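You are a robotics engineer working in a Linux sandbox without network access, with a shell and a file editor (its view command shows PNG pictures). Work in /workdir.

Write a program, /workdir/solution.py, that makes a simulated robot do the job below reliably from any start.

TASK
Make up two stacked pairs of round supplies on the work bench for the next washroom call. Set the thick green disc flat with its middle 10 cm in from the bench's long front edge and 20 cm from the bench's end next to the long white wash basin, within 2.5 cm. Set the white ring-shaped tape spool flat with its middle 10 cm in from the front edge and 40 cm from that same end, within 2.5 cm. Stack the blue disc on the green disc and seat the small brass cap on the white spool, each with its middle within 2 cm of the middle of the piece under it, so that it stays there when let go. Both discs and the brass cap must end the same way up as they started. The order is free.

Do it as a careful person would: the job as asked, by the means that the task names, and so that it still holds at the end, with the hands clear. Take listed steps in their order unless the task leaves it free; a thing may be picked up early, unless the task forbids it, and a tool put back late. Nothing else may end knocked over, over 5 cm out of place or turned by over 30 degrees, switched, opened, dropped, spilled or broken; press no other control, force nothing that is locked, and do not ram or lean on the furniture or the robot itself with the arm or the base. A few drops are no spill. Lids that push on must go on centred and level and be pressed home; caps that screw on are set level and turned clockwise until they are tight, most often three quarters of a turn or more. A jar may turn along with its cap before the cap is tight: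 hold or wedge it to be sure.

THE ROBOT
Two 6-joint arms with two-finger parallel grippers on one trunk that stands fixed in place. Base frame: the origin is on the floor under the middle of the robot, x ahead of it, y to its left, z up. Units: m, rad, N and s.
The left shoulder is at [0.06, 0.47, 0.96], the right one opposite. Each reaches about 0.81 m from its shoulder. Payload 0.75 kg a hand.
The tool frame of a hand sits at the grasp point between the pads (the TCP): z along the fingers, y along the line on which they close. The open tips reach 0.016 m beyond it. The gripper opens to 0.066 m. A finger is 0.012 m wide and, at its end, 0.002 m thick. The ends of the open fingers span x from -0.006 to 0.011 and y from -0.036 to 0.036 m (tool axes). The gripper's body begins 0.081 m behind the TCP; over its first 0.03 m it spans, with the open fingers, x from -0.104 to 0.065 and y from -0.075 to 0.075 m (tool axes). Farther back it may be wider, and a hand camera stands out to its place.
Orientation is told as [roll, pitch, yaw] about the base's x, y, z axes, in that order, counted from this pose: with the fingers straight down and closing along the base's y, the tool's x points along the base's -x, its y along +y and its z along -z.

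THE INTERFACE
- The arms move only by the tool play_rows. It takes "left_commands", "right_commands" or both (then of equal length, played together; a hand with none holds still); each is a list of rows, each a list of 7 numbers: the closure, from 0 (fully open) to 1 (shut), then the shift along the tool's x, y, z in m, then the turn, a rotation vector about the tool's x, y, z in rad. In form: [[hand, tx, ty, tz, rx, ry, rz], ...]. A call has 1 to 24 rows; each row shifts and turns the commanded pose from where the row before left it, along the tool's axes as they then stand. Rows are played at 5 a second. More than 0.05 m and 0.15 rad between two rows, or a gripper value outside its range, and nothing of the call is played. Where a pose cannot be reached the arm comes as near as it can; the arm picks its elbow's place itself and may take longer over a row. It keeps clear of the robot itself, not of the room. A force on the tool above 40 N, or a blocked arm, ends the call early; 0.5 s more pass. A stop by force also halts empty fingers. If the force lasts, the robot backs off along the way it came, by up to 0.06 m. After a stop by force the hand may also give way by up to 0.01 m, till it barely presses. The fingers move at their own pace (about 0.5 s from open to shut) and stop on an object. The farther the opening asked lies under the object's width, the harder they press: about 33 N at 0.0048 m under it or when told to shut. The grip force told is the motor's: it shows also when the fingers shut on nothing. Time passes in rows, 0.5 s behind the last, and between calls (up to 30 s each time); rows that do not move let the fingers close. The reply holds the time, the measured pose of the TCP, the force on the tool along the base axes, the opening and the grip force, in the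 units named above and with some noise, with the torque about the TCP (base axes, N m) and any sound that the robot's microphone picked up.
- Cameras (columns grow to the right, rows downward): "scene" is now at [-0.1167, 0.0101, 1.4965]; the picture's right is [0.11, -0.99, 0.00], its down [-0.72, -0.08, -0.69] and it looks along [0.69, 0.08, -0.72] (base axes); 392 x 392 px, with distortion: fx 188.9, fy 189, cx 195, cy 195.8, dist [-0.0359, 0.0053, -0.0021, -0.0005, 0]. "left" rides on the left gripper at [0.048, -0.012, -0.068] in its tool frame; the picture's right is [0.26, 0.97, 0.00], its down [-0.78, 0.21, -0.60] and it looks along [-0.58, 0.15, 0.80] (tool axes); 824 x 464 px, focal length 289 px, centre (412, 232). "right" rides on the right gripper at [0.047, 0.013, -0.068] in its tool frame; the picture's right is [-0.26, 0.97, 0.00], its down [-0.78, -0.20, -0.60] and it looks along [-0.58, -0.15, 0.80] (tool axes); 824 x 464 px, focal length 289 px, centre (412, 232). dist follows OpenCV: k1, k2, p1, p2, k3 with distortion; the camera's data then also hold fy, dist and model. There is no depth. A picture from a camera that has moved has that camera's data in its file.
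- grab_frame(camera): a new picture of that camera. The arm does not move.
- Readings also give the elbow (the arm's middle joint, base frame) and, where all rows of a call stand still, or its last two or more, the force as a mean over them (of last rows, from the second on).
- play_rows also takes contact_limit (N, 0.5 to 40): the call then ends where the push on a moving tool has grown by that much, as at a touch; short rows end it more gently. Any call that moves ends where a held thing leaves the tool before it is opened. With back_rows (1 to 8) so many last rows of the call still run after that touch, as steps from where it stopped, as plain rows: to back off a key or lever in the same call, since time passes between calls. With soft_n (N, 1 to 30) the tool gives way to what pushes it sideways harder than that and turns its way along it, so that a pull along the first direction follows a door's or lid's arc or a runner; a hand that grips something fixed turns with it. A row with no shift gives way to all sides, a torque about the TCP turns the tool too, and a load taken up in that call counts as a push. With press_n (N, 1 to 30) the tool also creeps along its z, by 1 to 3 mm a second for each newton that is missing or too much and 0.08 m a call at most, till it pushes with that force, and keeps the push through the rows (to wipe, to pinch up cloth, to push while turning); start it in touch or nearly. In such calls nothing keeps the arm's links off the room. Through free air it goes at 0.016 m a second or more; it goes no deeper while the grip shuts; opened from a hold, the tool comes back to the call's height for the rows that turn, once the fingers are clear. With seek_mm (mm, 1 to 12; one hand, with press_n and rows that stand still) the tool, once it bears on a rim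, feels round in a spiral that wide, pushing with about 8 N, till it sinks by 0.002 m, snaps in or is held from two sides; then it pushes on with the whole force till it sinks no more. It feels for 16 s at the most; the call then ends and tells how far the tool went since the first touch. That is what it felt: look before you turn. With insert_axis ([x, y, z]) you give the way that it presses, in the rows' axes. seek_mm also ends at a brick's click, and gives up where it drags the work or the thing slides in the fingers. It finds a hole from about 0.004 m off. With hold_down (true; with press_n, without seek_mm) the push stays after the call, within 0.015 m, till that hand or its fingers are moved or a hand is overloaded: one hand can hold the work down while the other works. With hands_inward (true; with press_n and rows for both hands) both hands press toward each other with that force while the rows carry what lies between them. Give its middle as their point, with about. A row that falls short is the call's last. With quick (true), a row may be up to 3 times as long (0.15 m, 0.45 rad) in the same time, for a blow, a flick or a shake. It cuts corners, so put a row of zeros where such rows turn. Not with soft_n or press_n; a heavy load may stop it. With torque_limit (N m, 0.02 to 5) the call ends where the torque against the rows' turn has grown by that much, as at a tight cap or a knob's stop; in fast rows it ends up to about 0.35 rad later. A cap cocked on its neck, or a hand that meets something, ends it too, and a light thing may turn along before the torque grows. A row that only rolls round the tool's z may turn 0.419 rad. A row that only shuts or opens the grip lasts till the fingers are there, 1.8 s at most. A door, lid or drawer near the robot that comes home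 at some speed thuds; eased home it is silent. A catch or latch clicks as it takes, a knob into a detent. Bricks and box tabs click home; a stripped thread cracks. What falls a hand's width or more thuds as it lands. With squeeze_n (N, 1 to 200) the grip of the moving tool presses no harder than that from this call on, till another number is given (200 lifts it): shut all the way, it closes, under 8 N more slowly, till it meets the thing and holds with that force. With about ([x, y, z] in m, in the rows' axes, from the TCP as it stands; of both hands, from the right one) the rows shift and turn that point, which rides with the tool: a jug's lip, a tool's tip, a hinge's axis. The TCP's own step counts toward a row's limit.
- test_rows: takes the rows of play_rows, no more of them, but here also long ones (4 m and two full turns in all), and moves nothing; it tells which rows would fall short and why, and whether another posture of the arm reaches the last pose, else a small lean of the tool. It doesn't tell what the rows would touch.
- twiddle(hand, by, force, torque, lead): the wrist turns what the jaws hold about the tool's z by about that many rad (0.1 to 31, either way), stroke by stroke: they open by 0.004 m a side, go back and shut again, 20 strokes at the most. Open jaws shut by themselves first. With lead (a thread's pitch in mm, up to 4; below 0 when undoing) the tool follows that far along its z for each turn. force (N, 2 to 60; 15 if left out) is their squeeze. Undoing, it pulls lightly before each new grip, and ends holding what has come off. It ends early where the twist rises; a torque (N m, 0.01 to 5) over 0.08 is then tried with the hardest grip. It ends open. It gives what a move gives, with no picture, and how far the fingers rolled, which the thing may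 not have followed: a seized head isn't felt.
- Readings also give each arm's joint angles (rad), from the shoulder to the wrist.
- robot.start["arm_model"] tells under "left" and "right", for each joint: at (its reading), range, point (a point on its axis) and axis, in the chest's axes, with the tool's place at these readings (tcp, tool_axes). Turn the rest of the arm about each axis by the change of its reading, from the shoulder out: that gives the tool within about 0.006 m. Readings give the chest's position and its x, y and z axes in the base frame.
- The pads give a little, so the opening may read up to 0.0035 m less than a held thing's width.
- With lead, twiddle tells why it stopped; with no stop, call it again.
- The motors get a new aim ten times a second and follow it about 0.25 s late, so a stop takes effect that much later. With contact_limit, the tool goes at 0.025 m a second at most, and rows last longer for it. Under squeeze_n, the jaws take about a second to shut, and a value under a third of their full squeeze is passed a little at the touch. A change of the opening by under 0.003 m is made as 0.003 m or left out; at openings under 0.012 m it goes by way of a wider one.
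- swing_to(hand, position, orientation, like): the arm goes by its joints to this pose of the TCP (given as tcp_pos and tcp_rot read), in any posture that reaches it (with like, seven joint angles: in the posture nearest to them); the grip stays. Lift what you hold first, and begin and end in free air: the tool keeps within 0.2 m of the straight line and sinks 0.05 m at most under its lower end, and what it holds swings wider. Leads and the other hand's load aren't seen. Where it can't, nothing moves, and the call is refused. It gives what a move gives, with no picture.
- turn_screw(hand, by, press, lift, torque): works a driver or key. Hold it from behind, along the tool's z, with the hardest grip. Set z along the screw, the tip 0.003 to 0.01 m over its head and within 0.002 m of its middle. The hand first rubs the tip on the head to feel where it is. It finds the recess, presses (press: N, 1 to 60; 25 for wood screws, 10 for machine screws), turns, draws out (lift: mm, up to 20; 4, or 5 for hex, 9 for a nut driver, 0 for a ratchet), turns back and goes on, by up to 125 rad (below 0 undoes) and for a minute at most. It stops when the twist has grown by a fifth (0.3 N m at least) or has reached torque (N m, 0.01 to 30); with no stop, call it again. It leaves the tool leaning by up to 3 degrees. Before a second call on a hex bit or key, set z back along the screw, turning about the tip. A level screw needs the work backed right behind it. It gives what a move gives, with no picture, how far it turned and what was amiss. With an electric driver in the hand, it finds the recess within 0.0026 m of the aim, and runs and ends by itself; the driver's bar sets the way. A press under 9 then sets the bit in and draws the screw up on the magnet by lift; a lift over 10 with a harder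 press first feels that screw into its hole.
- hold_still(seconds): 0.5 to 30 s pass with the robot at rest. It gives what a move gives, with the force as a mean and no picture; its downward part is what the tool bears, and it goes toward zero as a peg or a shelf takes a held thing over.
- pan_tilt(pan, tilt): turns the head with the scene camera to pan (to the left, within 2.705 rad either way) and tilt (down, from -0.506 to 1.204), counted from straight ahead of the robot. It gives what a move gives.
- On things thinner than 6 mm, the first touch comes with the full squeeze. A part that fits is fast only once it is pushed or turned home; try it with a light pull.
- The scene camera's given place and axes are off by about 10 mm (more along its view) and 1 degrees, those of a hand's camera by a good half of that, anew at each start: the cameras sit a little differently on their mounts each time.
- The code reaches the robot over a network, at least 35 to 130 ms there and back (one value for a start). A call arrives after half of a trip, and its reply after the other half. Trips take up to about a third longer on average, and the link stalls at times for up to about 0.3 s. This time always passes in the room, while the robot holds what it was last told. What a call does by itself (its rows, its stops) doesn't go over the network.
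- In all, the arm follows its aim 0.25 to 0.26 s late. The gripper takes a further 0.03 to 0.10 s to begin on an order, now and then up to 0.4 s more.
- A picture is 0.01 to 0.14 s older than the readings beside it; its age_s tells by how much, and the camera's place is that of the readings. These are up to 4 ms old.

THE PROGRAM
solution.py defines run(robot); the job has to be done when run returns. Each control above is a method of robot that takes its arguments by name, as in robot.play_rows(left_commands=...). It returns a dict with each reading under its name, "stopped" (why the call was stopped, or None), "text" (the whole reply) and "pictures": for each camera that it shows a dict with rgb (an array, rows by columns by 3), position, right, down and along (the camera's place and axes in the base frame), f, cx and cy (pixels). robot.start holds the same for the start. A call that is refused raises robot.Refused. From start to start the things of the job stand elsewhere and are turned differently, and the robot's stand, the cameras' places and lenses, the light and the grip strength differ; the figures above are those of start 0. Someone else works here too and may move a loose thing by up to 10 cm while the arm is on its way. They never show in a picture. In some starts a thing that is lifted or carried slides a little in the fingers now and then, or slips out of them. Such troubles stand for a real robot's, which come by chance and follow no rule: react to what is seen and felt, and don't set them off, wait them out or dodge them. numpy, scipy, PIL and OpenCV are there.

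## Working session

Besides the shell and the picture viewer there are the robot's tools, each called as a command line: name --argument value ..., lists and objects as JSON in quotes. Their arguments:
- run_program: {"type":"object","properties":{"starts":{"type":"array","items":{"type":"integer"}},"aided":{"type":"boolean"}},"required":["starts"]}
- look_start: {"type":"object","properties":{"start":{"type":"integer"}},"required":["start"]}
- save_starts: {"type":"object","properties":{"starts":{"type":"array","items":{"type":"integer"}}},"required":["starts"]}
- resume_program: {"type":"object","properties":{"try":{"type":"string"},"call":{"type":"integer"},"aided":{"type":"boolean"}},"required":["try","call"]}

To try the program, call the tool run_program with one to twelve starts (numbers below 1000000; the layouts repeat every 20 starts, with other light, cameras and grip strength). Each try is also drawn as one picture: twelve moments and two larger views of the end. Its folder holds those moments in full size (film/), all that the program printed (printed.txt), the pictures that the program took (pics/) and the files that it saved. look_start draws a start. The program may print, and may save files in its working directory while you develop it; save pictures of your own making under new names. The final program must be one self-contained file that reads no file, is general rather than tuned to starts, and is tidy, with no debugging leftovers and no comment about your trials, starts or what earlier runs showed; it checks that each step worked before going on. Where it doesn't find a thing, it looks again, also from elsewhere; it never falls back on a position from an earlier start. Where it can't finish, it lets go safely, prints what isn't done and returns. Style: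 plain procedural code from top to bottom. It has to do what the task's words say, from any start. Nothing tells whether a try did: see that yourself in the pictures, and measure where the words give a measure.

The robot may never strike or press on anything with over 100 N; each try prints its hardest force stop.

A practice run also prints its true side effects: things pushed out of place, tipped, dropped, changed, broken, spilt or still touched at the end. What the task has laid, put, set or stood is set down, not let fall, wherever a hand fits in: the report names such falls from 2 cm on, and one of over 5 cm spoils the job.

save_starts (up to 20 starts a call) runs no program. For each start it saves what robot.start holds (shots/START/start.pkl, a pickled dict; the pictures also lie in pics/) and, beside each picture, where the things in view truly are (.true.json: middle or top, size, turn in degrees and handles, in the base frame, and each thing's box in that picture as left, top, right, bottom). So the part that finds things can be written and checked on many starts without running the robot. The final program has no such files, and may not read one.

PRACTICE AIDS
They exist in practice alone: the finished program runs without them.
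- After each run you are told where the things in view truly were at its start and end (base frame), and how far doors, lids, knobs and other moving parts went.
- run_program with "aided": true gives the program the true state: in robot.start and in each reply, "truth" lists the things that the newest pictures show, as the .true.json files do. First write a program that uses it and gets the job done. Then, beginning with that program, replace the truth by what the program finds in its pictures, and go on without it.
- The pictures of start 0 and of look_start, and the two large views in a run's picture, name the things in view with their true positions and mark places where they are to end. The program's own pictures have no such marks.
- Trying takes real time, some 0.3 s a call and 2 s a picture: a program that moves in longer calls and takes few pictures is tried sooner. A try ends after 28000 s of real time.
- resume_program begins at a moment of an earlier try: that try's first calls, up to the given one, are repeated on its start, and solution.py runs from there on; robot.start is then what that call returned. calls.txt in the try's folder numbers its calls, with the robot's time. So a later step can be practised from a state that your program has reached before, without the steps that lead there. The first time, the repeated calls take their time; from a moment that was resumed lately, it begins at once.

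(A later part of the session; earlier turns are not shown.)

```bash
cd /workdir; ls; ls dev runs; cat runs/009_start8/trace.txt | head -300
```

```text
dev
pics
runs
shots
solution.py
start0
dev:
an1.py
an10.py
an11.py
an12.py
an13.py
an14.py
an15.py
an16.py
an2.py
an3.py
an4.py
an5.py
an6.py
an7.py
an8.py
an9.py
build.sh
dbg.py
ed.py
explore1.py
explore2.py
explore3.py
explore4.py
kin.py
lib.py
mont.py
p_arm.py
p_do.py
p_head.py
p_see.py
v0.pkl
v1.pkl
vis0.py

runs:
002_start2
003_start0
004_start0
005_start0
006_start1
006_start2
007_start11
007_start16
007_start3
007_start4
007_start5
007_start6
007_start8
007_start9
008_start0
009_start11
009_start8
        opening 0.066 0.066 0.0 [-0.4  1.  -0.8] 
        opening 0.066 0.066 0.2 [-0.4  0.5 -0.4] 
    8.2 move l [ 400.  240. 1100.]  err [-0.3 -2.3  4.7] elb 1.61 F [-8.4, 8.8, -5.3] op 0.066  
        LOOK 0 l tw [ 1.3  0.7 -1.7] eye 0.99  |cap [571 144 865][3 0 5] 0.97 d9 |spool [585 261 866][ 2 -1  6] 0.96 d8 |green [ 648 -190  866][2 4 6] 0.86 d14
        bench [501.8] [] {}
   12.6 move l [ 360.  380. 1120.]  err [-3.6  0.2  3.2] elb 1.80 F [12.0, -3.5, 5.9] op 0.066  
   15.2 move r [ 420. -220. 1060.]  err [-0.5 -0.3  4.7] elb 1.59 F [-11.0, -9.7, -6.4] op 0.066  
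        LOOK 1 r tw [-0.3 -0.9  0.3] eye 0.99  |cap [570 141 862][ 2 -3  2] 0.96 d12 |spool [584 255 863][ 1 -7  3] 1.00 d14 |green [ 646 -196  864][ 0 -2  4] 0.98 d8
        bench [501.8 505.8] [-308.5] {'green': array([ 605.1, -108.2,  864.8]), 'spool': array([603.3,  91.8, 864.8])}
   19.9 move r [ 360. -380. 1120.]  err [-4.1 -1.3  4.7] elb 1.78 F [10.8, 4.5, 6.4] op 0.066  
   23.6 move l [ 440.  100. 1040.]  err [1.5 1.2 1.2] elb 1.25 F [-2.7, 4.0, 1.5] op 0.066  
        LOOK 2 l tw [ 1.4  0.9 -1.7] eye 0.99  |cap [568 142 867][ 0 -2  7] 0.96 d7 |blue [659  -5 867][-1  0  7] 1.00 d9 |spool [585 259 866][ 2 -3  6] 0.97 d8 |green [ 647 -191  866][1 3 6] 0.73 d13
        bench [501.8 505.8 501.9] [-308.5] {'green': array([ 605. , -108.1,  865.9]), 'spool': array([602.9,  91.9, 865.9])}
   28.1 move l [ 360.  380. 1120.]  err [1.3 1.1 0.4] elb 1.80 F [11.2, -4.6, 6.1] op 0.066  
   30.4 move r [ 440. -320. 1040.]  err [ 0.4  0.6 -0.6] elb 1.69 F [-12.4, -6.2, -5.3] op 0.066  
        LOOK 3 r tw [-0.6 -0.7  0.3] eye 0.99  |green [ 645 -197  864][-1 -3  4] 0.98 d8
        bench [501.8 505.8 501.9 504.9] [-308.5 -312.9] {'green': array([ 604.7, -110.4,  864.8]), 'spool': array([602.8,  89.6, 864.8])}
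PLAN ('blue', 'right', array([659.5,  -4.7, 867.1]), array([554. , -30.8, 864.8]), None, 'tilt 50 yaw 38 42 cost 11.8')
   37.0 move r [623.2 -32.9 951.4]  err [-1.1 -0.7 -5.2] elb 0.87 F [-22.2, -18.1, -0.9] op 0.066  
        opening 0.065 0.066 0.0 [0.2 0.3 0.4] 
        LOOK 4 r tw [-0.1 -1.1 -0.2] eye 0.99  |blue [664  -8 862][ 4 -3  2] 0.98 d3 |spool [589 257 862][ 6 -5  2] 0.88 d11
      dq [ 209.1 -264.2   62.6] lag [ 8.5 14.8  0.4] rise [ 5.6 -3.7 -0.1] fall [33.9 18.4  6.7]
   41.4 move r [646.6 -21.  905.3]  err [ 1.3 -0.3 -1.3] elb 0.61 F [-29.2, -22.5, -0.9] op 0.066  
        LOOK 5 r tw [-0.2 -0.9  0.1] eye 0.99  |blue [664  -7 861][ 4 -2  1] 0.97 d2
      dq [ 158.7 -232.2   73.3] lag [ 7.6 18.4  1. ] rise [ 6.8 -3.7  0.6] fall [34.3 18.4  6.9]
   43.4 move r [657.5 -12.1 880.6]  err [ 0.7 -1.4 -1.6] elb 0.37 F [-22.8, -18.7, 1.4] op 0.066  
        LOOK 6 r tw [-0.1 -1.1 -0.1] eye 0.99  |blue [665  -6 861][ 5 -1  1] 0.81 d2
      dq [-0.4  1.6 -1.2] lag [  7.2  26.7 -10.9] rise [ 6.8 -2.  -6.3] fall [34.3 23.4  4.6]
   44.8 move r [657.2 -12.7 880.5] trim err [-0.7  1.4 -1.7] elb 0.37 F [-13.7, -11.7, 1.2] op 0.066  
      dq [  5.2 -18.6  18.5] lag [12.4 12.   1.7] rise [ 6.8 -4.3 -1.5] fall [34.3 16.5  6.2]
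   45.8 move r [657.2 -12.7 880.5] trim err [-0.5  0.5  0. ] elb 0.36 F [-22.4, -15.7, 2.1] op 0.066  
        LOOK 7 r tw [-0.1 -1.5 -0. ] eye 0.99  |blue [665  -7 862][ 5 -2  2] 0.88 d2
        opening 0 0.042 17.7 [ 0.6 -0.7 -0.1] 
      dq [-41.7  71.2  -3.4] lag [ 79.  -44.6  31.1] rise [ 10.8 -16.3   2.5] fall [46.3 12.5 18.2]
   49.8 move r [653.6 -15.7 899.4]  err [ -0.4  -1.1 -19.1] elb 0.41 F [28.7, 21.1, -3.5] op 0.042  
      dq [-18.7  23.8 -16.1] lag [ 72.3 -32.8  27. ] rise [ 14.8 -26.2   4.3] fall [58.3  9.2 23.5]
   51.2 move r [653.6 -15.7 899.4]  err [  0.3  -1.5 -13.4] elb 0.43 F [25.5, 18.6, -3.9] op 0.042  
      dq [-20.1  31.  -17. ] lag [ 64.2 -11.6  15.3] rise [ 16.  -17.5   2.6] fall [61.8 12.1 18.6]
   52.6 move r [653.6 -15.7 899.4]  err [-0.7 -1.2 -9.8] elb 0.47 F [28.0, 21.0, -4.5] op 0.042  
      dq [  3.  -57.9  33.8] lag [ 67.2 -17.8  17.7] rise [ 17.1 -21.5  11.7] fall [65.   0.1 21.6]
   53.6 move r [653.6 -15.7 899.4] trim err [0.8 1.7 9. ] elb 0.40 F [26.5, 18.6, -3.5] op 0.042  
      dq [-3.2 10.3 -4.1] lag [ 64.  -34.5  27.4] rise [ 17.1 -29.3  12.8] fall [65.  -2.5 25.1]
   54.6 move r [653.6 -15.7 899.4] trim err [0.1 1.7 7.4] elb 0.41 F [20.5, 15.5, -1.5] op 0.042  
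      dq [ -4.2  41.7 -28.3] lag [59.8 -7.9  8.2] rise [ 17.1 -17.3   9.5] fall [65.   1.5 15. ]
   55.6 move r [653.6 -15.7 899.4] trim err [ 0.4 -1.1 -4. ] elb 0.45 F [29.5, 22.2, -3.5] op 0.042  
      dq [-24.   29.   -9.1] lag [0. 0. 0.] rise [ 17.1 -17.3   9.5] fall [65.   1.5 15. ]
   56.7 move r [546.4 -37.5 900.5]  err [105.2  21.7   1.1] elb 0.48 F [-27.0, -20.0, -1.8] op 0.042 stopped in row 3 (right hand): the force on the tool passed its limit  
      dq [-34.2  47.4 -21.2] lag [0. 0. 0.] rise [ 17.1 -17.3   9.5] fall [65.   1.5 15. ]
   57.9 move r [546.4 -37.5 900.5]  err [103.   21.4   8.4] elb 0.53 F [-29.4, -21.9, -1.7] op 0.042 stopped in row 3 (right hand): the force on the tool passed its limit  
      dq [-45.5  77.8 -41.2] lag [0. 0. 0.] rise [ 17.1 -17.3   9.5] fall [65.   1.5 15. ]
   59.0 move r [546.4 -37.5 900.5]  err [99.3 20.2 13.3] elb 0.60 F [-28.4, -22.5, -2.1] op 0.042 stopped in row 3 (right hand): the force on the tool passed its limit  
   61.4 move r [546.4 -37.5 900.5]  err [ 0.1  0.  14.9] elb 1.39 F [19.0, 14.6, -4.5] op 0.042  
   62.4 move r [546.4 -37.5 900.5]  err [ 1.5  1.  10.3] elb 1.37 F [-14.1, -11.9, 1.7] op 0.042  
   63.4 move r [546.4 -37.5 900.5] trim err [1.  1.  5.5] elb 1.37 F [-16.9, -13.1, 0.1] op 0.042  
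        LOOK 8 r tw [-0.  -1.3  0.2] eye 0.99  |blue [554 -31 887][ 4 -2  2] 0.75 d1 |cap [572 140 861][ 4 -4  1] 0.96 d7 |spool [587 256 862][ 4 -6  2] 0.94 d14 held_at [ 8.4  0.2 17.7]
   65.7 move r [548.  -36.4 885.5]  err [4.  0.7 7.2] elb 1.36 F [-16.0, -15.0, 1.1] op 0.042  
   66.7 move r [548.  -36.4 885.5] trim err [1.3 2.6 1.3] elb 1.37 F [1.3, 1.6, 4.3] op 0.042  
   67.7 move r [548.  -36.4 885.5] trim err [ 0.  -0.5 -1.2] elb 1.36 F [-14.8, -11.3, 0.1] op 0.042  
        LOOK 9 r tw [-0.  -1.   0.2] eye 0.99  |blue [555 -31 865][ 4 -2  1] 0.84 d1 |cap [578 158 859][10 14 -1] 0.79 d18 held_at [ 7.9  0.2 18.5]
   69.5 move r [548.  -36.9 876.6] TOUCH [ 1.9  0.6 -4.4] err [1.9 0.6 3.3] elb 1.36 F [2.0, 3.6, 7.5] op 0.042  
        relax [-0.2  0.   0. ] [5.3, 4.9, -3.9] 
        opening 0.065 0.0651 0.1 [-0.1 -0.1 -0.1] 
   74.2 move r [543.9 -41.5 906.2]  err [-0.7 -1.2  5.7] elb 1.39 F [16.1, 14.7, -5.4] op 0.0651  
   75.8 move r [521.1 -61.9 944.8]  err [ 0.1 -2.   1.5] elb 1.52 F [15.7, 12.7, -4.1] op 0.0651  
        opening 0.066 0.0651 0.1 [-0.3 -0.2  0. ] 
        LOOK 10 r tw [-0.1 -1.   0.1] eye 0.99  |cap [572 140 862][ 4 -4  2] 0.98 d8 |blue [556 -31 862][ 3 -3  2] 0.98 d3 |spool [586 256 862][ 3 -6  2] 1.00 d13
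PLAN ('green', 'right', array([ 645.2, -196.9,  863.7]), array([ 604.7, -110.4,  864.8]), None, 'tilt 30 yaw 25 33 cost 0.7')
   80.6 move r [ 618.  -209.6  951.1]  err [-2.6 -1.   1.6] elb 1.12 F [-20.8, -10.3, -4.5] op 0.0651  
        opening 0.066 0.0651 0.1 [ 0.3 -0.2  0.2] 
        LOOK 11 r tw [-0.4 -0.8  0.3] eye 0.99  |green [ 650 -195  862][ 4 -1  2] 0.98 d3
   84.5 move r [ 636.8 -201.4  912.1]  err [1.3 0.7 0.5] elb 1.04 F [-21.5, -10.6, 0.3] op 0.0651  
        LOOK 12 r tw [-0.5 -0.7 -0. ] eye 0.99  |green [ 611 -154  862][ 4 -2  2] 0.81 d3
   86.5 move r [ 622.3 -208.1  949.5]  err [-5.1 -0.6 -1.2] elb 1.12 F [19.9, 9.5, -1.5] op 0.0651  
PLAN ('green', 'right', array([ 611.2, -153.9,  861.6]), array([ 604.7, -110.4,  864.8]), None, 'tilt 30 yaw 30 33 cost 0.7')
   88.1 move r [ 585.2 -168.8  949.1]  err [ 0.6  2.4 -0.4] elb 1.18 F [23.7, 12.0, 0.9] op 0.0651  
        opening 0.066 0.0651 0.1 [-0.2 -0.1  0.1] 
        LOOK 13 r tw [-0.4 -0.8 -0.1] eye 0.99  |blue [557 -30 861][ 4 -2  1] 0.86 d5 |green [ 611 -154  862][ 4 -2  2] 0.98 d3
   92.1 move r [ 598.6 -160.5  911.6]  err [3.5 2.4 2. ] elb 1.13 F [-20.1, -10.9, -0.9] op 0.0651  
   93.1 move r [ 598.6 -160.5  911.6] trim err [-1.  -1.2 -1.2] elb 1.13 F [-11.9, -7.1, -1.7] op 0.0651  
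        LOOK 14 r tw [-0.5 -1.   0.4] eye 0.99  |blue [557 -29 860][ 4 -1  0] 0.79 d4 |green [ 611 -153  861][ 4 -1  1] 0.97 d2
   95.5 move r [ 606.7 -155.9  883.9]  err [1.  2.  3.1] elb 1.12 F [-8.8, -4.2, 4.4] op 0.0651  
   96.5 move r [ 606.7 -155.9  883.9] trim err [-0.7  0.3 -3.2] elb 1.14 F [-1.0, 0.1, 3.8] op 0.0651  
   97.5 move r [ 606.7 -155.9  883.9] trim err [-1.4 -0.2 -1.6] elb 1.13 F [-21.0, -12.3, 0.0] op 0.0651  
        LOOK 15 r tw [-0.4 -0.9  0.1] eye 0.99  |green [ 611 -154  861][ 4 -2  1] 0.92 d2
        opening 0 0.0497 17.8 [1.5 0.  0.8] 
  101.5 move r [ 604.4 -157.5  901.7]  err [-0.1  0.5 -0.8] elb 1.13 F [9.3, 6.2, -6.7] op 0.0497  
  103.1 move r [ 599.  -114.2  901.5]  err [-0.8 -3.9 -1.8] elb 1.00 F [-15.2, -11.1, -0.8] op 0.0497  
        LOOK 16 r tw [-0.3 -0.9 -0. ] eye 0.99  |green [ 603 -116  877][ 4 -1  1] 0.90 d1 |blue [558 -29 860][ 5 -1  0] 0.83 d3 held_at [ 6.  -0.  21.5]
  105.2 move r [ 600.1 -113.4  888.4]  err [2.6 1.9 0.7] elb 0.96 F [-21.0, -14.6, -0.2] op 0.0497  
  106.2 move r [ 600.1 -113.4  888.4] trim err [-0.6 -0.8 -1.7] elb 0.96 F [-17.1, -10.9, -2.8] op 0.0497  
        LOOK 17 r tw [-0.4 -1.2  0.7] eye 0.99  |green [ 604 -112  864][ 4 -1  1] 0.89 d1 |blue [557 -29 860][ 4 -1  0] 0.83 d3 held_at [ 5.9 -0.  21.8]
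  108.1 move r [ 599.5 -114.2  879.3] TOUCH [ 2.2  1.4 -3.7] err [2.2 1.4 3.7] elb 0.98 F [5.2, 3.3, 6.3] op 0.0497  
        relax [-0.3  0.9  0.7] [-15.2, -8.8, -2.1] 
        opening 0.066 0.0658 0.1 [-0.3  0.4  0.1] 
  112.9 move r [ 597.  -114.3  912.5]  err [-0.3 -1.9 -0.1] elb 0.98 F [8.4, 5.5, -5.5] op 0.0658  
  114.5 move r [ 580.5 -125.5  948.8]  err [-2.9 -1.2 -1.3] elb 1.06 F [23.8, 15.6, 1.1] op 0.0658  
        opening 0.066 0.0658 0.0 [-0.5 -0.3  0.1] 
        LOOK 18 r tw [-0.3 -0.7 -0.2] eye 0.99  |cap [573 139 862][ 5 -5  2] 0.95 d8 |blue [557 -29 861][ 4 -1  1] 0.92 d4 |green [ 605 -110  861][ 4 -1  1] 0.98 d3
PLAN ('spool', 'left', array([584.8, 258.9, 865.8]), array([602.8,  89.6, 864.8]), None, 'tilt 30 yaw -22 -35 cost 1.1')
  120.8 move r [ 360. -380. 1120.]  err [-7.2  0.6  5.1] elb 1.79 F [11.9, 4.8, 6.8] op 0.0658  
  124.3 move l [557.  270.1 950.8]  err [ 2.5  0.7 -6.7] elb 1.60 F [-13.8, 5.5, 1.0] op 0.066  
        opening 0.065 0.066 0.1 [ 0.4 -0.3  0.1] 
        LOOK 19 l tw [ 1.2  0.2 -1.2] eye 0.99  |cap [569 145 865][1 1 5] 0.99 d5 |spool [585 260 864][ 2 -2  4] 0.98 d3
  128.5 move l [571.8 264.8 911.4]  err [-1.3 -1.7 -2. ] elb 1.58 F [-14.5, 5.0, 2.0] op 0.066  
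        LOOK 20 l tw [ 1.1 -0.1 -1.8] eye 0.99  |cap [568 145 865][0 1 5] 1.00 d4 |spool [585 259 864][ 2 -3  4] 0.98 d3
  131.1 move l [580.1 261.1 883.6]  err [ 0.4 -1.1 -1.6] elb 1.56 F [-14.8, 5.8, 3.2] op 0.066  
        LOOK 21 l tw [ 1.2  0.1 -1.6] eye 0.99  |cap [568 145 864][0 1 4] 0.86 d4 |spool [585 259 863][ 2 -3  3] 0.97 d2
        opening 0 0.0429 19.0 [ 1.2 -0.5  0.7] 
  135.7 move l [577.1 261.3 916. ]  err [ -1.    0.7 -15. ] elb 1.54 F [4.0, -1.9, -9.3] op 0.0429  
  137.1 move l [577.1 261.3 916. ]  err [-0.6 -0.6 -7.9] elb 1.54 F [8.9, -3.5, -5.7] op 0.0429  
  138.1 move l [577.1 261.3 916. ] trim err [ 0.8 -0.1 -1.5] elb 1.54 F [8.4, -3.5, -6.3] op 0.0429  
  141.7 move l [599.5  92.  915.7]  err [-1.1 -0.8  3.9] elb 0.87 F [-21.5, 15.7, -2.6] op 0.0429  
        LOOK 22 l tw [ 1.3  0.3 -1. ] eye 0.99  |spool [601  89 901][ 2 -3  4] 0.89 d1 |blue [556 -32 863][ 3 -4  3] 0.97 d4 |green [ 606 -113  862][ 5 -4  2] 0.88 d6 held_at [ 7.1 -0.1 18.1]
  144.1 move l [600.5  91.4 888.4]  err [ 2.6 -1.3  4.3] elb 0.91 F [2.0, -2.6, 5.2] op 0.0429  
  145.1 move l [600.5  91.4 888.4] trim err [ 0.3  0.6 -0. ] elb 0.91 F [-10.0, 5.0, 1.2] op 0.0429  
        LOOK 23 l tw [ 1.  -1.6 -2.3] eye 0.99  |spool [602  91 870][ 0 -2  4] 0.88 d1 |cap [570 140 864][ 2 -4  4] 0.79 d2 |blue [553 -30 863][ 0 -2  3] 0.85 d4 held_at [ 8.3 -0.4 16.2]
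  147.5 move l [600.8  92.  877.3] TOUCH [ 1.5 -0.7 -5.8] err [ 1.5 -0.7  5.3] elb 0.92 F [-0.7, -0.6, 8.9] op 0.0429  
        relax [0.  0.2 0.1] [-15.2, 9.9, -2.6] 
        opening 0.065 0.0649 0.0 [-0.1 -0.1  0.2] 
  151.4 move l [597.9  94.4 911.4]  err [ 0.1  0.4 -7.8] elb 0.92 F [1.6, -0.5, -8.1] op 0.0649  
  153.2 move l [580.8 106.6 947.9]  err [-0.9  0.8 -3.2] elb 1.02 F [19.5, -14.6, -1.3] op 0.0649  
        opening 0.066 0.0649 0.0 [-0.1  0.2  0.2] 
        LOOK 24 l tw [ 1.  -0.1 -1.5] eye 0.99  |cap [569 140 865][ 1 -4  5] 0.75 d4 |blue [555 -31 863][ 2 -3  3] 0.93 d5 |spool [605  90 864][ 2 -3  4] 0.99 d4 |green [ 603 -107  866][2 2 6] 0.79 d9
PLAN ('blue', 'right', array([555. , -31.2, 862.9]), array([ 605.2, -110.2,  883.2]), 'green', 'tilt 30 yaw 42 33 cost 0.9')
  159.9 move l [ 360.  380. 1120.]  err [-3.1  0.1  3.4] elb 1.80 F [12.4, -4.7, 6.2] op 0.0649  
  164.4 move r [532.5 -51.1 949.4]  err [-0.6  1.8  1.9] elb 0.99 F [-20.3, -18.2, -5.0] op 0.0658  
        opening 0.065 0.0658 0.1 [0.1 0.4 0.1] 
        LOOK 25 r tw [-0.1 -0.8  0.1] eye 0.99  |blue [556 -29 861][ 3 -1  1] 0.98 d3 |spool [607  91 861][ 4 -2  1] 0.95 d7 |green [ 604 -109  862][3 0 2] 0.98 d4
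  168.9 move r [545.7 -38.8 910.5]  err [ 0.9  1.6 -0.1] elb 0.93 F [-20.6, -17.3, 0.1] op 0.0658  
        LOOK 26 r tw [-0.2 -0.5  0.1] eye 0.99  |blue [556 -30 861][ 3 -2  1] 0.97 d2 |spool [607  91 860][ 4 -2  0] 0.95 d6 |green [ 604 -109  861][3 0 1] 0.98 d3
  171.3 move r [552.4 -32.8 882.4]  err [1.9 0.2 1.5] elb 0.91 F [-21.6, -17.3, -0.3] op 0.0658  
        LOOK 27 r tw [-0.1 -0.9  0.1] eye 0.99  |blue [557 -30 861][ 4 -2  1] 0.95 d2 |spool [607  91 861][ 4 -2  1] 0.94 d7 |green [ 605 -110  861][ 4 -1  1] 0.79 d3
        opening 0 0.0411 19.0 [1.7 1.2 0.9] 
  176.1 move r [552.1 -34.9 919.9]  err [ -1.4  -1.2 -17.5] elb 0.84 F [-2.8, -1.5, -8.5] op 0.0411  
  177.5 move r [552.1 -34.9 919.9]  err [ 1.4 -1.  -5.4] elb 0.83 F [-2.7, -2.0, -8.3] op 0.0411  
  178.5 move r [552.1 -34.9 919.9] trim err [-0.2 -1.   3.1] elb 0.80 F [-3.2, -4.2, -9.0] op 0.0411  
  180.9 move r [ 601.8 -112.4  919.6]  err [2.5 1.5 3. ] elb 0.90 F [25.9, 18.0, 0.1] op 0.0411  
        LOOK 28 r tw [-0.4 -0.8 -0. ] eye 0.99  |blue [ 607 -110  898][ 5 -1  1] 0.89 d1 |cap [573 141 861][ 5 -3  1] 0.73 d12 |spool [608  91 861][ 5 -2  1] 1.00 d6 |green [ 606 -110  861][ 5 -1  1] 0.79 d3 held_at [10.  -0.2 21.9]
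  182.8 move r [ 603.6 -111.1  913.4] trim err [ 1.7 -0.2  5.1] elb 0.93 F [25.9, 16.1, 1.2] op 0.0411  
  183.8 move r [ 603.6 -111.1  913.4] trim err [ 1.8 -0.7  2. ] elb 0.94 F [24.8, 15.6, 1.1] op 0.0411  
  184.8 move r [ 603.6 -111.1  913.4] trim err [-2.1  0.8 -2.6] elb 0.95 F [25.3, 17.4, -0.1] op 0.0411  
  185.8 move r [ 603.6 -111.1  913.4] trim err [-1.1 -0.6 -2.6] elb 0.96 F [14.3, 10.5, -4.1] op 0.0411  
  186.8 move r [ 603.6 -111.1  913.4] trim err [-0.9 -0.6 -2.1] elb 0.96 F [8.4, 4.7, -6.6] op 0.0411  
  187.8 move r [ 603.6 -111.1  913.4] trim err [ 0.2 -0.7  0.9] elb 0.95 F [-4.8, -4.0, -8.8] op 0.0411  
        LOOK 29 r tw [-0.3 -0.7 -0.4] eye 0.99  |blue [ 606 -111  890][ 4 -1  1] 0.91 d1 |spool [609  91 861][ 6 -2  1] 1.00 d6 |green [ 605 -110  861][ 4 -1  1] 0.84 d2 held_at [10.3 -0.  21.5]
  190.3 move r [ 603.8 -111.8  903.6] TOUCH [ 1.6  1.4 -3.2] err [1.6 1.4 7.5] elb 0.97 F [4.2, 3.2, 5.0] op 0.0411  
        relax [-1.2  0.2 -3.8] [22.6, 16.6, -0.5] 
        opening 0.065 0.0651 0.0 [-0.5 -0.5 -0.1] 
  194.7 move r [ 599.3 -113.5  935.7]  err [ 0.2 -1.2  4.5] elb 0.98 F [10.1, 7.5, -5.6] op 0.0651  
  196.3 move r [ 581.5 -124.9  972.2]  err [-2.2 -1.3  0.5] elb 1.05 F [21.0, 13.0, 0.4] op 0.0651  
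        opening 0.066 0.0651 0.0 [-0.3  0.   0.1] 
        LOOK 30 r tw [-0.2 -0.8 -0.1] eye 0.99  |cap [572 140 862][ 4 -4  2] 0.97 d8 |blue [ 606 -109  883][ 4 -1  1] 0.99 d3 |spool [607  91 861][ 4 -2  1] 1.00 d7 |green [ 605 -110  862][ 4 -1  2] 0.78 d4
PLAN ('cap', 'left', array([568.7, 140.5, 865.4]), array([604.8,  90. , 878.5]), 'spool', 'tilt 30 yaw -33 -35 cost 1.3')
  202.9 move r [ 360. -380. 1120.]  err [-4.7 -2.2  5.3] elb 1.78 F [12.1, 6.0, 7.0] op 0.0651  
  206.9 move l [543.5 156.8 955.9]  err [ 1.  -1.3 -0.7] elb 1.37 F [-14.2, 9.3, -0.5] op 0.0649  
        opening 0.042 0.042 0.0 [ 1.5 -1.2  0.6] 
        LOOK 31 l tw [ 1.1 -0.2 -1.4] eye 0.99  |cap [569 142 865][ 1 -2  5] 0.97 d4 |blue [ 605 -111  885][ 3 -3  3] 0.69 d12 |spool [605  91 864][ 2 -2  4] 0.94 d5 |green [ 605 -114  863][ 4 -5  3] 0.82 d9
  211.4 move l [557.2 149.1 918. ]  err [1.1 3.8 1. ] elb 1.35 F [-15.6, 8.9, 1.0] op 0.042  
  212.4 move l [557.2 149.1 918. ] trim err [-0.6  2.3 -2.2] elb 1.36 F [0.9, 0.3, 5.8] op 0.042  
  213.4 move l [557.2 149.1 918. ] trim err [-0.  -0.  -0.2] elb 1.36 F [-13.9, 8.8, -0.2] op 0.042  
        LOOK 32 l tw [ 1.3 -0.1 -1.3] eye 0.99  |cap [568 141 865][ 0 -3  5] 0.98 d3 |spool [605  90 863][ 2 -3  3] 0.81 d5
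  216.0 move l [564.1 144.2 890.1]  err [-1.3 -0.1  2. ] elb 1.35 F [-14.1, 8.1, 2.7] op 0.042  
        LOOK 33 l tw [ 1.5 -0.1 -1.2] eye 0.99  |cap [568 142 865][ 0 -2  5] 0.95 d2 |spool [605  90 863][ 2 -3  3] 0.85 d5
        opening 0 0.0189 18.0 [ 1.6 -0.8  0.8] 
  220.4 move l [561.1 145.4 919.4]  err [-1.4  1.3 -8.6] elb 1.32 F [0.9, 0.1, -9.6] op 0.0189  
  221.4 move l [561.1 145.4 919.4] trim err [-0.6 -0.9 -3.2] elb 1.32 F [7.2, -5.1, -5.9] op 0.0189  
  223.4 move l [600.4  93.1 919.2]  err [ 1.6  1.5 -0.7] elb 0.86 F [-22.0, 15.2, -3.0] op 0.0189  
        LOOK 34 l tw [ 1.   0.1 -1.2] eye 0.99  |cap [604  92 891][ 0 -2  5] 0.88 d1 |blue [ 607 -114  885][ 5 -6  3] 0.72 d7 |spool [605  90 864][ 2 -3  4] 0.86 d3 |green [ 606 -114  863][ 5 -5  3] 0.84 d6 held_at [11.2 -0.6 26.1]
  225.4 move l [602.8  92.2 912.3] trim err [ 1.9 -1.4  2.3] elb 0.86 F [2.4, -1.4, 5.3] op 0.0189  
  226.4 move l [602.8  92.2 912.3] trim err [-0.   1.2 -0.8] elb 0.87 F [-1.3, 1.2, 1.5] op 0.0189  
        LOOK 35 l tw [ 1.1  0.  -0.9] eye 0.99  |cap [604  91 884][-2 -2  5] 0.80 d1 |spool [605  89 864][ 2 -4  4] 0.85 d3 held_at [11.9 -0.8 25.1]
  228.6 move l [602.8  93.4 901.4] TOUCH [ 2.9 -2.5 -4.2] err [ 2.9 -2.5  5.9] elb 0.87 F [9.3, -6.9, 11.0] op 0.0189  
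        relax [1.7 2.2 2. ] [-16.3, 10.5, -3.8] 
        opening 0.042 0.0418 0.1 [0.2 0.  0.5] 
  232.8 move l [603.3  96.  938.4]  err [-0.5  1.4 -3.4] elb 0.86 F [4.0, -2.5, -6.6] op 0.0418  
  234.4 move l [586.2 107.6 974.8]  err [-1.5  0.9 -5. ] elb 0.95 F [23.2, -15.6, 1.3] op 0.0418  
        opening 0.066 0.066 0.1 [-0.9  0.  -0.5] 
        LOOK 36 l tw [ 1.2  0.1 -1.2] eye 0.99  |cap [609  92 882][-1 -1  7] 0.78 d4 |blue [ 605 -108  886][3 0 4] 0.84 d8 |spool [605  90 864][ 2 -3  4] 0.86 d4 |green [ 606 -113  862][ 5 -4  2] 0.83 d7
PLAN None
  241.0 move l [ 360.  380. 1120.]  err [-4.3  2.1  3.7] elb 1.80 F [10.7, -4.9, 5.4] op 0.066  
  244.9 move r [ 562.6 -138.   991.2]  err [ 0.4 -0.1  5. ] elb 1.22 F [-17.7, -11.9, -3.9] op 0.0651  
        LOOK 37 r tw [-0.4 -0.8  0.1] eye 0.99  |cap [613  89 876][ 3 -4  1] 0.80 d9 |blue [ 605 -110  884][ 3 -2  2] 0.99 d4 |spool [607  91 861][ 4 -2  1] 0.73 d9 |green [ 605 -111  863][ 4 -2  3] 0.76 d5
  249.7 move r [ 360. -380. 1120.]  err [-3.6 -0.6  2.2] elb 1.78 F [11.6, 4.2, 6.9] op 0.0651  
  253.7 move l [563.5 119.3 989.5]  err [ 3.3 -1.1  1.8] elb 1.16 F [-17.1, 11.0, -3.2] op 0.066  
        LOOK 38 l tw [ 1.3 -0.1 -1.1] eye 0.99  |cap [608  92 882][-2 -1  7] 0.82 d5 |blue [ 605 -110  885][ 3 -2  3] 0.99 d8 |spool [605  90 864][ 2 -3  4] 0.85 d5 |green [ 605 -113  862][ 4 -4  2] 0.83 d8
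PLAN None
  258.5 move l [ 360.  380. 1120.]  err [-3.9  1.5  3.7] elb 1.79 F [11.1, -4.8, 5.9] op 0.066  
PRINT Both stacks are in place.
```

```bash
cd /workdir; cat dev/p_head* dev/p_arm*
```

```text
"""Stack the blue disc on the green disc and the brass cap on the white spool, at their places on the bench.

A piece's place is the middle of its underside, in the base frame. Units: m, rad, N, pixels.
"""
from types import SimpleNamespace

import cv2
import numpy as np
from scipy import ndimage
from scipy.spatial.transform import Rotation

HANDS = ("left", "right")
UP = np.array([0.0, 0.0, 1.0])
FINGERS_DOWN = np.diag([-1.0, 1.0, -1.0])
JOINTS = [0, 1, 3, 4, 5, 6]
SHOULDER, ELBOW = 1, 2
FULL_OPENING = 0.066
TIP = 0.016
SQUEEZE = 20
MOST_STRETCH = 0.996

# The pieces, upper ones first. width: where it is gripped; tip_gap: of the fingertips over its underside;
# parts: its outline, as rings (radius, height, corners) for each convex part; cuts: values of its likeness map
# that set it off from the bench; bleed: how far its colour spreads past its edge, in pixels.
PIECES = {
    "cap": SimpleNamespace(
        label="brass cap", radius=0.013, height=0.019, width=0.020, tip_gap=0.009, hole=0, cuts=[0.2], bleed=0.0,
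        parts=[[(0.0125, 0, 6), (0.0125, 0.0078, 6)], [(0.0096, 0.0078, 24), (0.0096, 0.018, 24)]]),
    "blue": SimpleNamespace(
        label="blue disc", radius=0.022, height=0.018, width=0.043, tip_gap=0.005, hole=0, cuts=[0.2], bleed=0.45,
        parts=[[(0.0197, 0, 32), (0.0216, 0.0019, 32), (0.0216, 0.0155, 32), (0.0193, 0.018, 32)]]),
    "spool": SimpleNamespace(
        label="white spool", radius=0.022, height=0.0145, width=0.043, tip_gap=0.0035, hole=0.0115,
        cuts=[0.65, 0.78, 0.9, 1.02], bleed=0.2, parts=[[(0.0216, 0.0115, 32), (0.0187, 0.0145, 32)]]),
    "green": SimpleNamespace(
        label="green disc", radius=0.026, height=0.022, width=0.051, tip_gap=0.006, hole=0, cuts=[0.13], bleed=0.45,
        parts=[[(0.0237, 0, 32), (0.0255, 0.0018, 32), (0.0255, 0.019, 32), (0.0227, 0.022, 32)]]),
}

# The stacks: lower piece, upper piece, and how far from the basin's end of the bench they are to stand.
STACKS = (("green", "blue", 0.20), ("spool", "cap", 0.40))
FROM_FRONT = 0.10

# Where the hands look over the bench from, as hand, position and tilt; the first two always, the rest at need.
VIEWPOINTS = (("left", (0.40, 0.24, 1.10), 0.45), ("right", (0.42, -0.22, 1.06), 0.40),
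              ("left", (0.44, 0.10, 1.04), 0.45), ("right", (0.44, -0.32, 1.04), 0.30),
              ("left", (0.44, 0.36, 1.04), 0.45), ("right", (0.44, -0.08, 1.04), 0.45),
              ("left", (0.48, 0.22, 1.06), 0.60), ("right", (0.48, -0.20, 1.06), 0.60))


class Trouble(Exception):
    """A step did not work out."""


# ---------------------------------------------------------------- geometry

def turn(vector):
    return cv2.Rodrigues(np.asarray(vector, float))[0]


def turn_vector(matrix):
    return Rotation.from_matrix(matrix).as_rotvec()


def tool_axes(tilt, yaw):
    """The tool's axes with the fingers leaning by tilt from straight down, toward the bearing yaw."""
    return turn([0, 0, yaw]) @ turn([0, -tilt, 0]) @ FINGERS_DOWN


def flat_distance(a, b):
    return float(np.hypot(a[0] - b[0], a[1] - b[1]))


def circle(radius, height, corners, yaw=0.0):
    angles = yaw + np.arange(corners) * 2 * np.pi / corners
    return np.c_[radius * np.cos(angles), radius * np.sin(angles), np.full(corners, height)]


def read_pose(reading, hand):
    axes = Rotation.from_euler("xyz", reading[hand + "_tcp_rot"]).as_matrix() @ FINGERS_DOWN
    return np.array(reading[hand + "_tcp_pos"]), axes


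def camera_axes(picture):
    return Rotation.from_matrix(np.c_[picture["right"], picture["down"], picture["along"]]).as_matrix()


# ---------------------------------------------------------------- the arms

def describe_arm(start, hand):
    """All that is kept about one arm: its chain, its hand camera and what is learnt about both."""
    model = start["arm_model"][hand]
    chest = np.array(start["chest axes"]).T
    points = np.array(model["point"])[JOINTS] @ chest.T + start["chest position"]
    spins = np.array(model["axis"])[JOINTS] @ chest.T
    tcp = chest @ model["tcp"] + start["chest position"]
    position, axes = read_pose(start, hand)
    picture = start["pictures"][hand]
    eye, mount = axes.T @ (np.array(picture["position"]) - position), axes.T @ camera_axes(picture)
    upper, fore = points[2] - points[1], points[4] - points[2]
    bend = np.arccos(upper @ fore / np.linalg.norm(upper) / np.linalg.norm(fore))
    at = np.array(model["at"])[JOINTS]
    return SimpleNamespace(
        hand=hand, points=points, spins=spins / np.linalg.norm(spins, axis=1)[:, None], at=at, tcp=tcp,
        axes=chest @ Rotation.from_matrix(np.array(model["tool_axes"]).T).as_matrix(),
        shoulder=points[1], reach=np.linalg.norm(upper) + np.linalg.norm(fore),
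        hand_length=np.linalg.norm(tcp - points[4]), straight=at[ELBOW] - bend,
        aim=(position, axes), closure=0.0, held=None, held_at=None, level=None, resting=False,
        lag_rising=np.array([-0.003, 0.010, -0.008, -0.002, 0.000, -0.002]),
        lag_falling=np.array([0.003, 0.046, 0.015, 0.002, 0.008, 0.002]),
        given_eye=eye, given_mount=mount, eye=eye, mount=mount, eye_match=0.0, twist=np.eye(3), twist_doubt=0.06)


def forward(arm, joints):
    """The tool's position, axes and Jacobian at these joint angles."""
    rotation, shift = np.eye(3), np.zeros(3)
    spins, points = [], []
    for spin, point, angle in zip(arm.spins, arm.points, joints - arm.at):
        spins.append(rotation @ spin)
        points.append(rotation @ point + shift)
        step = turn(spin * angle)
        shift = shift + rotation @ (point - step @ point)
        rotation = rotation @ step
    position = rotation @ arm.tcp + shift
    spins = np.array(spins)
    return position, rotation @ arm.axes, np.c_[np.cross(spins, position - np.array(points)), spins].T


def inverse(arm, position, axes, joints, still_shoulder=False):
    """The joint angles near the given ones for this pose; with a still shoulder the tool's pitch gives way."""
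    joints = joints.copy()
    for _ in range(30):
        now, now_axes, jacobian = forward(arm, joints)
        error = np.r_[position - now, turn_vector(axes @ now_axes.T)]
        weights = np.r_[np.ones(3), np.full(3, 0.02 if still_shoulder else 0.3)]
        jacobian = jacobian * weights[:, None]
        if still_shoulder:
            jacobian[:, SHOULDER] = 0
        step = np.linalg.solve(jacobian.T @ jacobian + 1e-6 * np.eye(6), jacobian.T @ (error * weights))
        step *= min(1.0, 0.2 / max(np.abs(step).max(), 1e-9))
        joints += step
        joints[ELBOW] = max(joints[ELBOW], arm.straight + 0.05)
        if np.abs(step).max() < 1e-4:
            break
    return joints


def wrist_of(arm, pose):
    """The wrist's place for this pose of the tool, counted from the shoulder."""
    return pose[0] - arm.hand_length * pose[1][:, 2] - arm.shoulder


def within_reach(arm, pose):
    """The pose, drawn level toward the shoulder as far as the arm needs to get there."""
    wrist = wrist_of(arm, pose)
    share = np.sqrt((MOST_STRETCH * arm.reach) ** 2 - wrist[2] ** 2) / np.hypot(*wrist[:2])
    return pose[0] - max(0.0, 1 - share) * wrist * [1, 1, 0], pose[1]


def joints_of(job, arm, pose):
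    return inverse(arm, *pose, np.array(job.reading[arm.hand + "_joint angles"])[JOINTS])


def tcp_of(job, arm):
    return read_pose(job.reading, arm.hand)[0]


def opening_of(job, arm):
    return job.reading[arm.hand + "_opening"]


def rows_between(start, end, closure):
    shift, spin = end[0] - start[0], turn_vector(start[1].T @ end[1])
    count = int(max(np.linalg.norm(shift) / 0.045, np.linalg.norm(spin) / 0.14)) + 1
    return [[float(closure), *((start[1] @ turn(spin * i / count)).T @ shift / count).tolist(),
             *(spin / count).tolist()] for i in range(count)]


def play(job, arm, rows, end, **options):
    """Play rows that lead the commanded pose to end. Tells why the robot stopped early, if it did."""
    for first in range(0, len(rows), 24):
        job.reading = job.robot.play_rows(**{arm.hand + "_commands": rows[first:first + 24]}, **options)
        if job.reading["stopped"]:
            arm.aim = read_pose(job.reading, arm.hand)
            return job.reading["stopped"]
    arm.aim = end
    return None


def still_rows(arm, count):
    return [[float(arm.closure), 0, 0, 0, 0, 0, 0]] * count


def move_once(job, arm, target, step, trim, in_free_air=True):
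    """Go straight to a pose as it is read, leading each joint by its friction lag. A trim spares the shoulder."""
    position, axes = read_pose(job.reading, arm.hand)
    joints = first = joints_of(job, arm, (position, axes))
    lag = joints - joints_of(job, arm, arm.aim)
    target = within_reach(arm, target)
    if trim:
        end = forward(arm, inverse(arm, *target, joints, still_shoulder=True))[:2]
        trim = np.linalg.norm(turn_vector(end[1].T @ target[1])) < 0.025
        target = end if trim else target
    way, spin = target[0] - position, turn_vector(axes.T @ target[1])
    count = int(max(np.linalg.norm(way) / step, np.linalg.norm(spin) / (5 * step))) + 1
    path = []
    for share in np.arange(1, count + 1) / count:
        joints = inverse(arm, *within_reach(arm, (position + share * way, axes @ turn(spin * share))), joints, trim)
        path.append(joints)
    rows, aim, joints = [], arm.aim, first
    for index, ahead in enumerate(path):
        pull = np.clip((ahead - joints) / 0.003, -1, 1)
        lag = lag + np.abs(pull) * (np.where(pull > 0, arm.lag_rising, arm.lag_falling) - lag)
        for wanted in ([joints, ahead] if index == 0 and count > 1 else [ahead]):
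            command = wanted - lag
            command[ELBOW] = max(command[ELBOW], arm.straight + 0.08)
            following = forward(arm, command)[:2]
            rows += rows_between(aim, following, arm.closure)
            aim = following
        joints = ahead
    stopped = play(job, arm, rows + still_rows(arm, 1), aim)
    if in_free_air and not stopped:
        learn_lag(job, arm, first, pull)
    return stopped


def learn_lag(job, arm, before, pull):
    joints = joints_of(job, arm, read_pose(job.reading, arm.hand))
    lag = joints - joints_of(job, arm, arm.aim)
    slid = np.abs(joints - before) > 0.004
    rising = np.where(slid, pull > 0.9, lag < arm.lag_rising)
    falling = np.where(slid, pull < -0.9, lag > arm.lag_falling)
    surprise = np.clip(rising * (lag - arm.lag_rising) + falling * (lag - arm.lag_falling), -0.02, 0.02)
    arm.lag_rising = arm.lag_rising + surprise * np.where(rising, 0.6, 0.2)
    arm.lag_falling = np.maximum(arm.lag_falling + surprise * np.where(falling, 0.6, 0.2), arm.lag_rising + 0.002)



def move(job, arm, pose, tolerance=0.012, step=0.025):
    """Bring the tool to a true pose along a straight line, and correct it till it is there."""
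    arm.resting = False
    target = within_reach(arm, (pose[0], arm.twist.T @ pose[1]))
    error = np.linalg.norm(tcp_of(job, arm) - target[0])
    for _ in range(6):
        stopped = move_once(job, arm, target, step, trim=error < 0.012)
        check_grip(job, arm)
        error = np.linalg.norm(tcp_of(job, arm) - target[0])
        if error < tolerance or (error > 0.03 and not stopped):
            break
    if error > tolerance + 0.008:
        raise Trouble(f"the {arm.hand} hand stays {error:.3f} m off its way")


def relax(job, arm):
    """Command the pose at which the arm stays where it is without pushing."""
    joints = joints_of(job, arm, read_pose(job.reading, arm.hand))
    end = forward(arm, joints - (arm.lag_rising + arm.lag_falling) / 2)[:2]
    play(job, arm, rows_between(arm.aim, end, arm.closure), end)


def set_opening(job, arm, opening):
    arm.closure = max(0.0, 1 - opening / FULL_OPENING)
    play(job, arm, still_rows(arm, 4), arm.aim, squeeze_n=SQUEEZE)


def grips(job, arm, name):
    return abs(opening_of(job, arm) - PIECES[name].width) < 0.008


def check_grip(job, arm):
    if arm.held and not grips(job, arm, arm.held):
        name, arm.held = arm.held, None
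        raise Trouble(f"the {PIECES[name].label} slipped out of the {arm.hand} hand")
```

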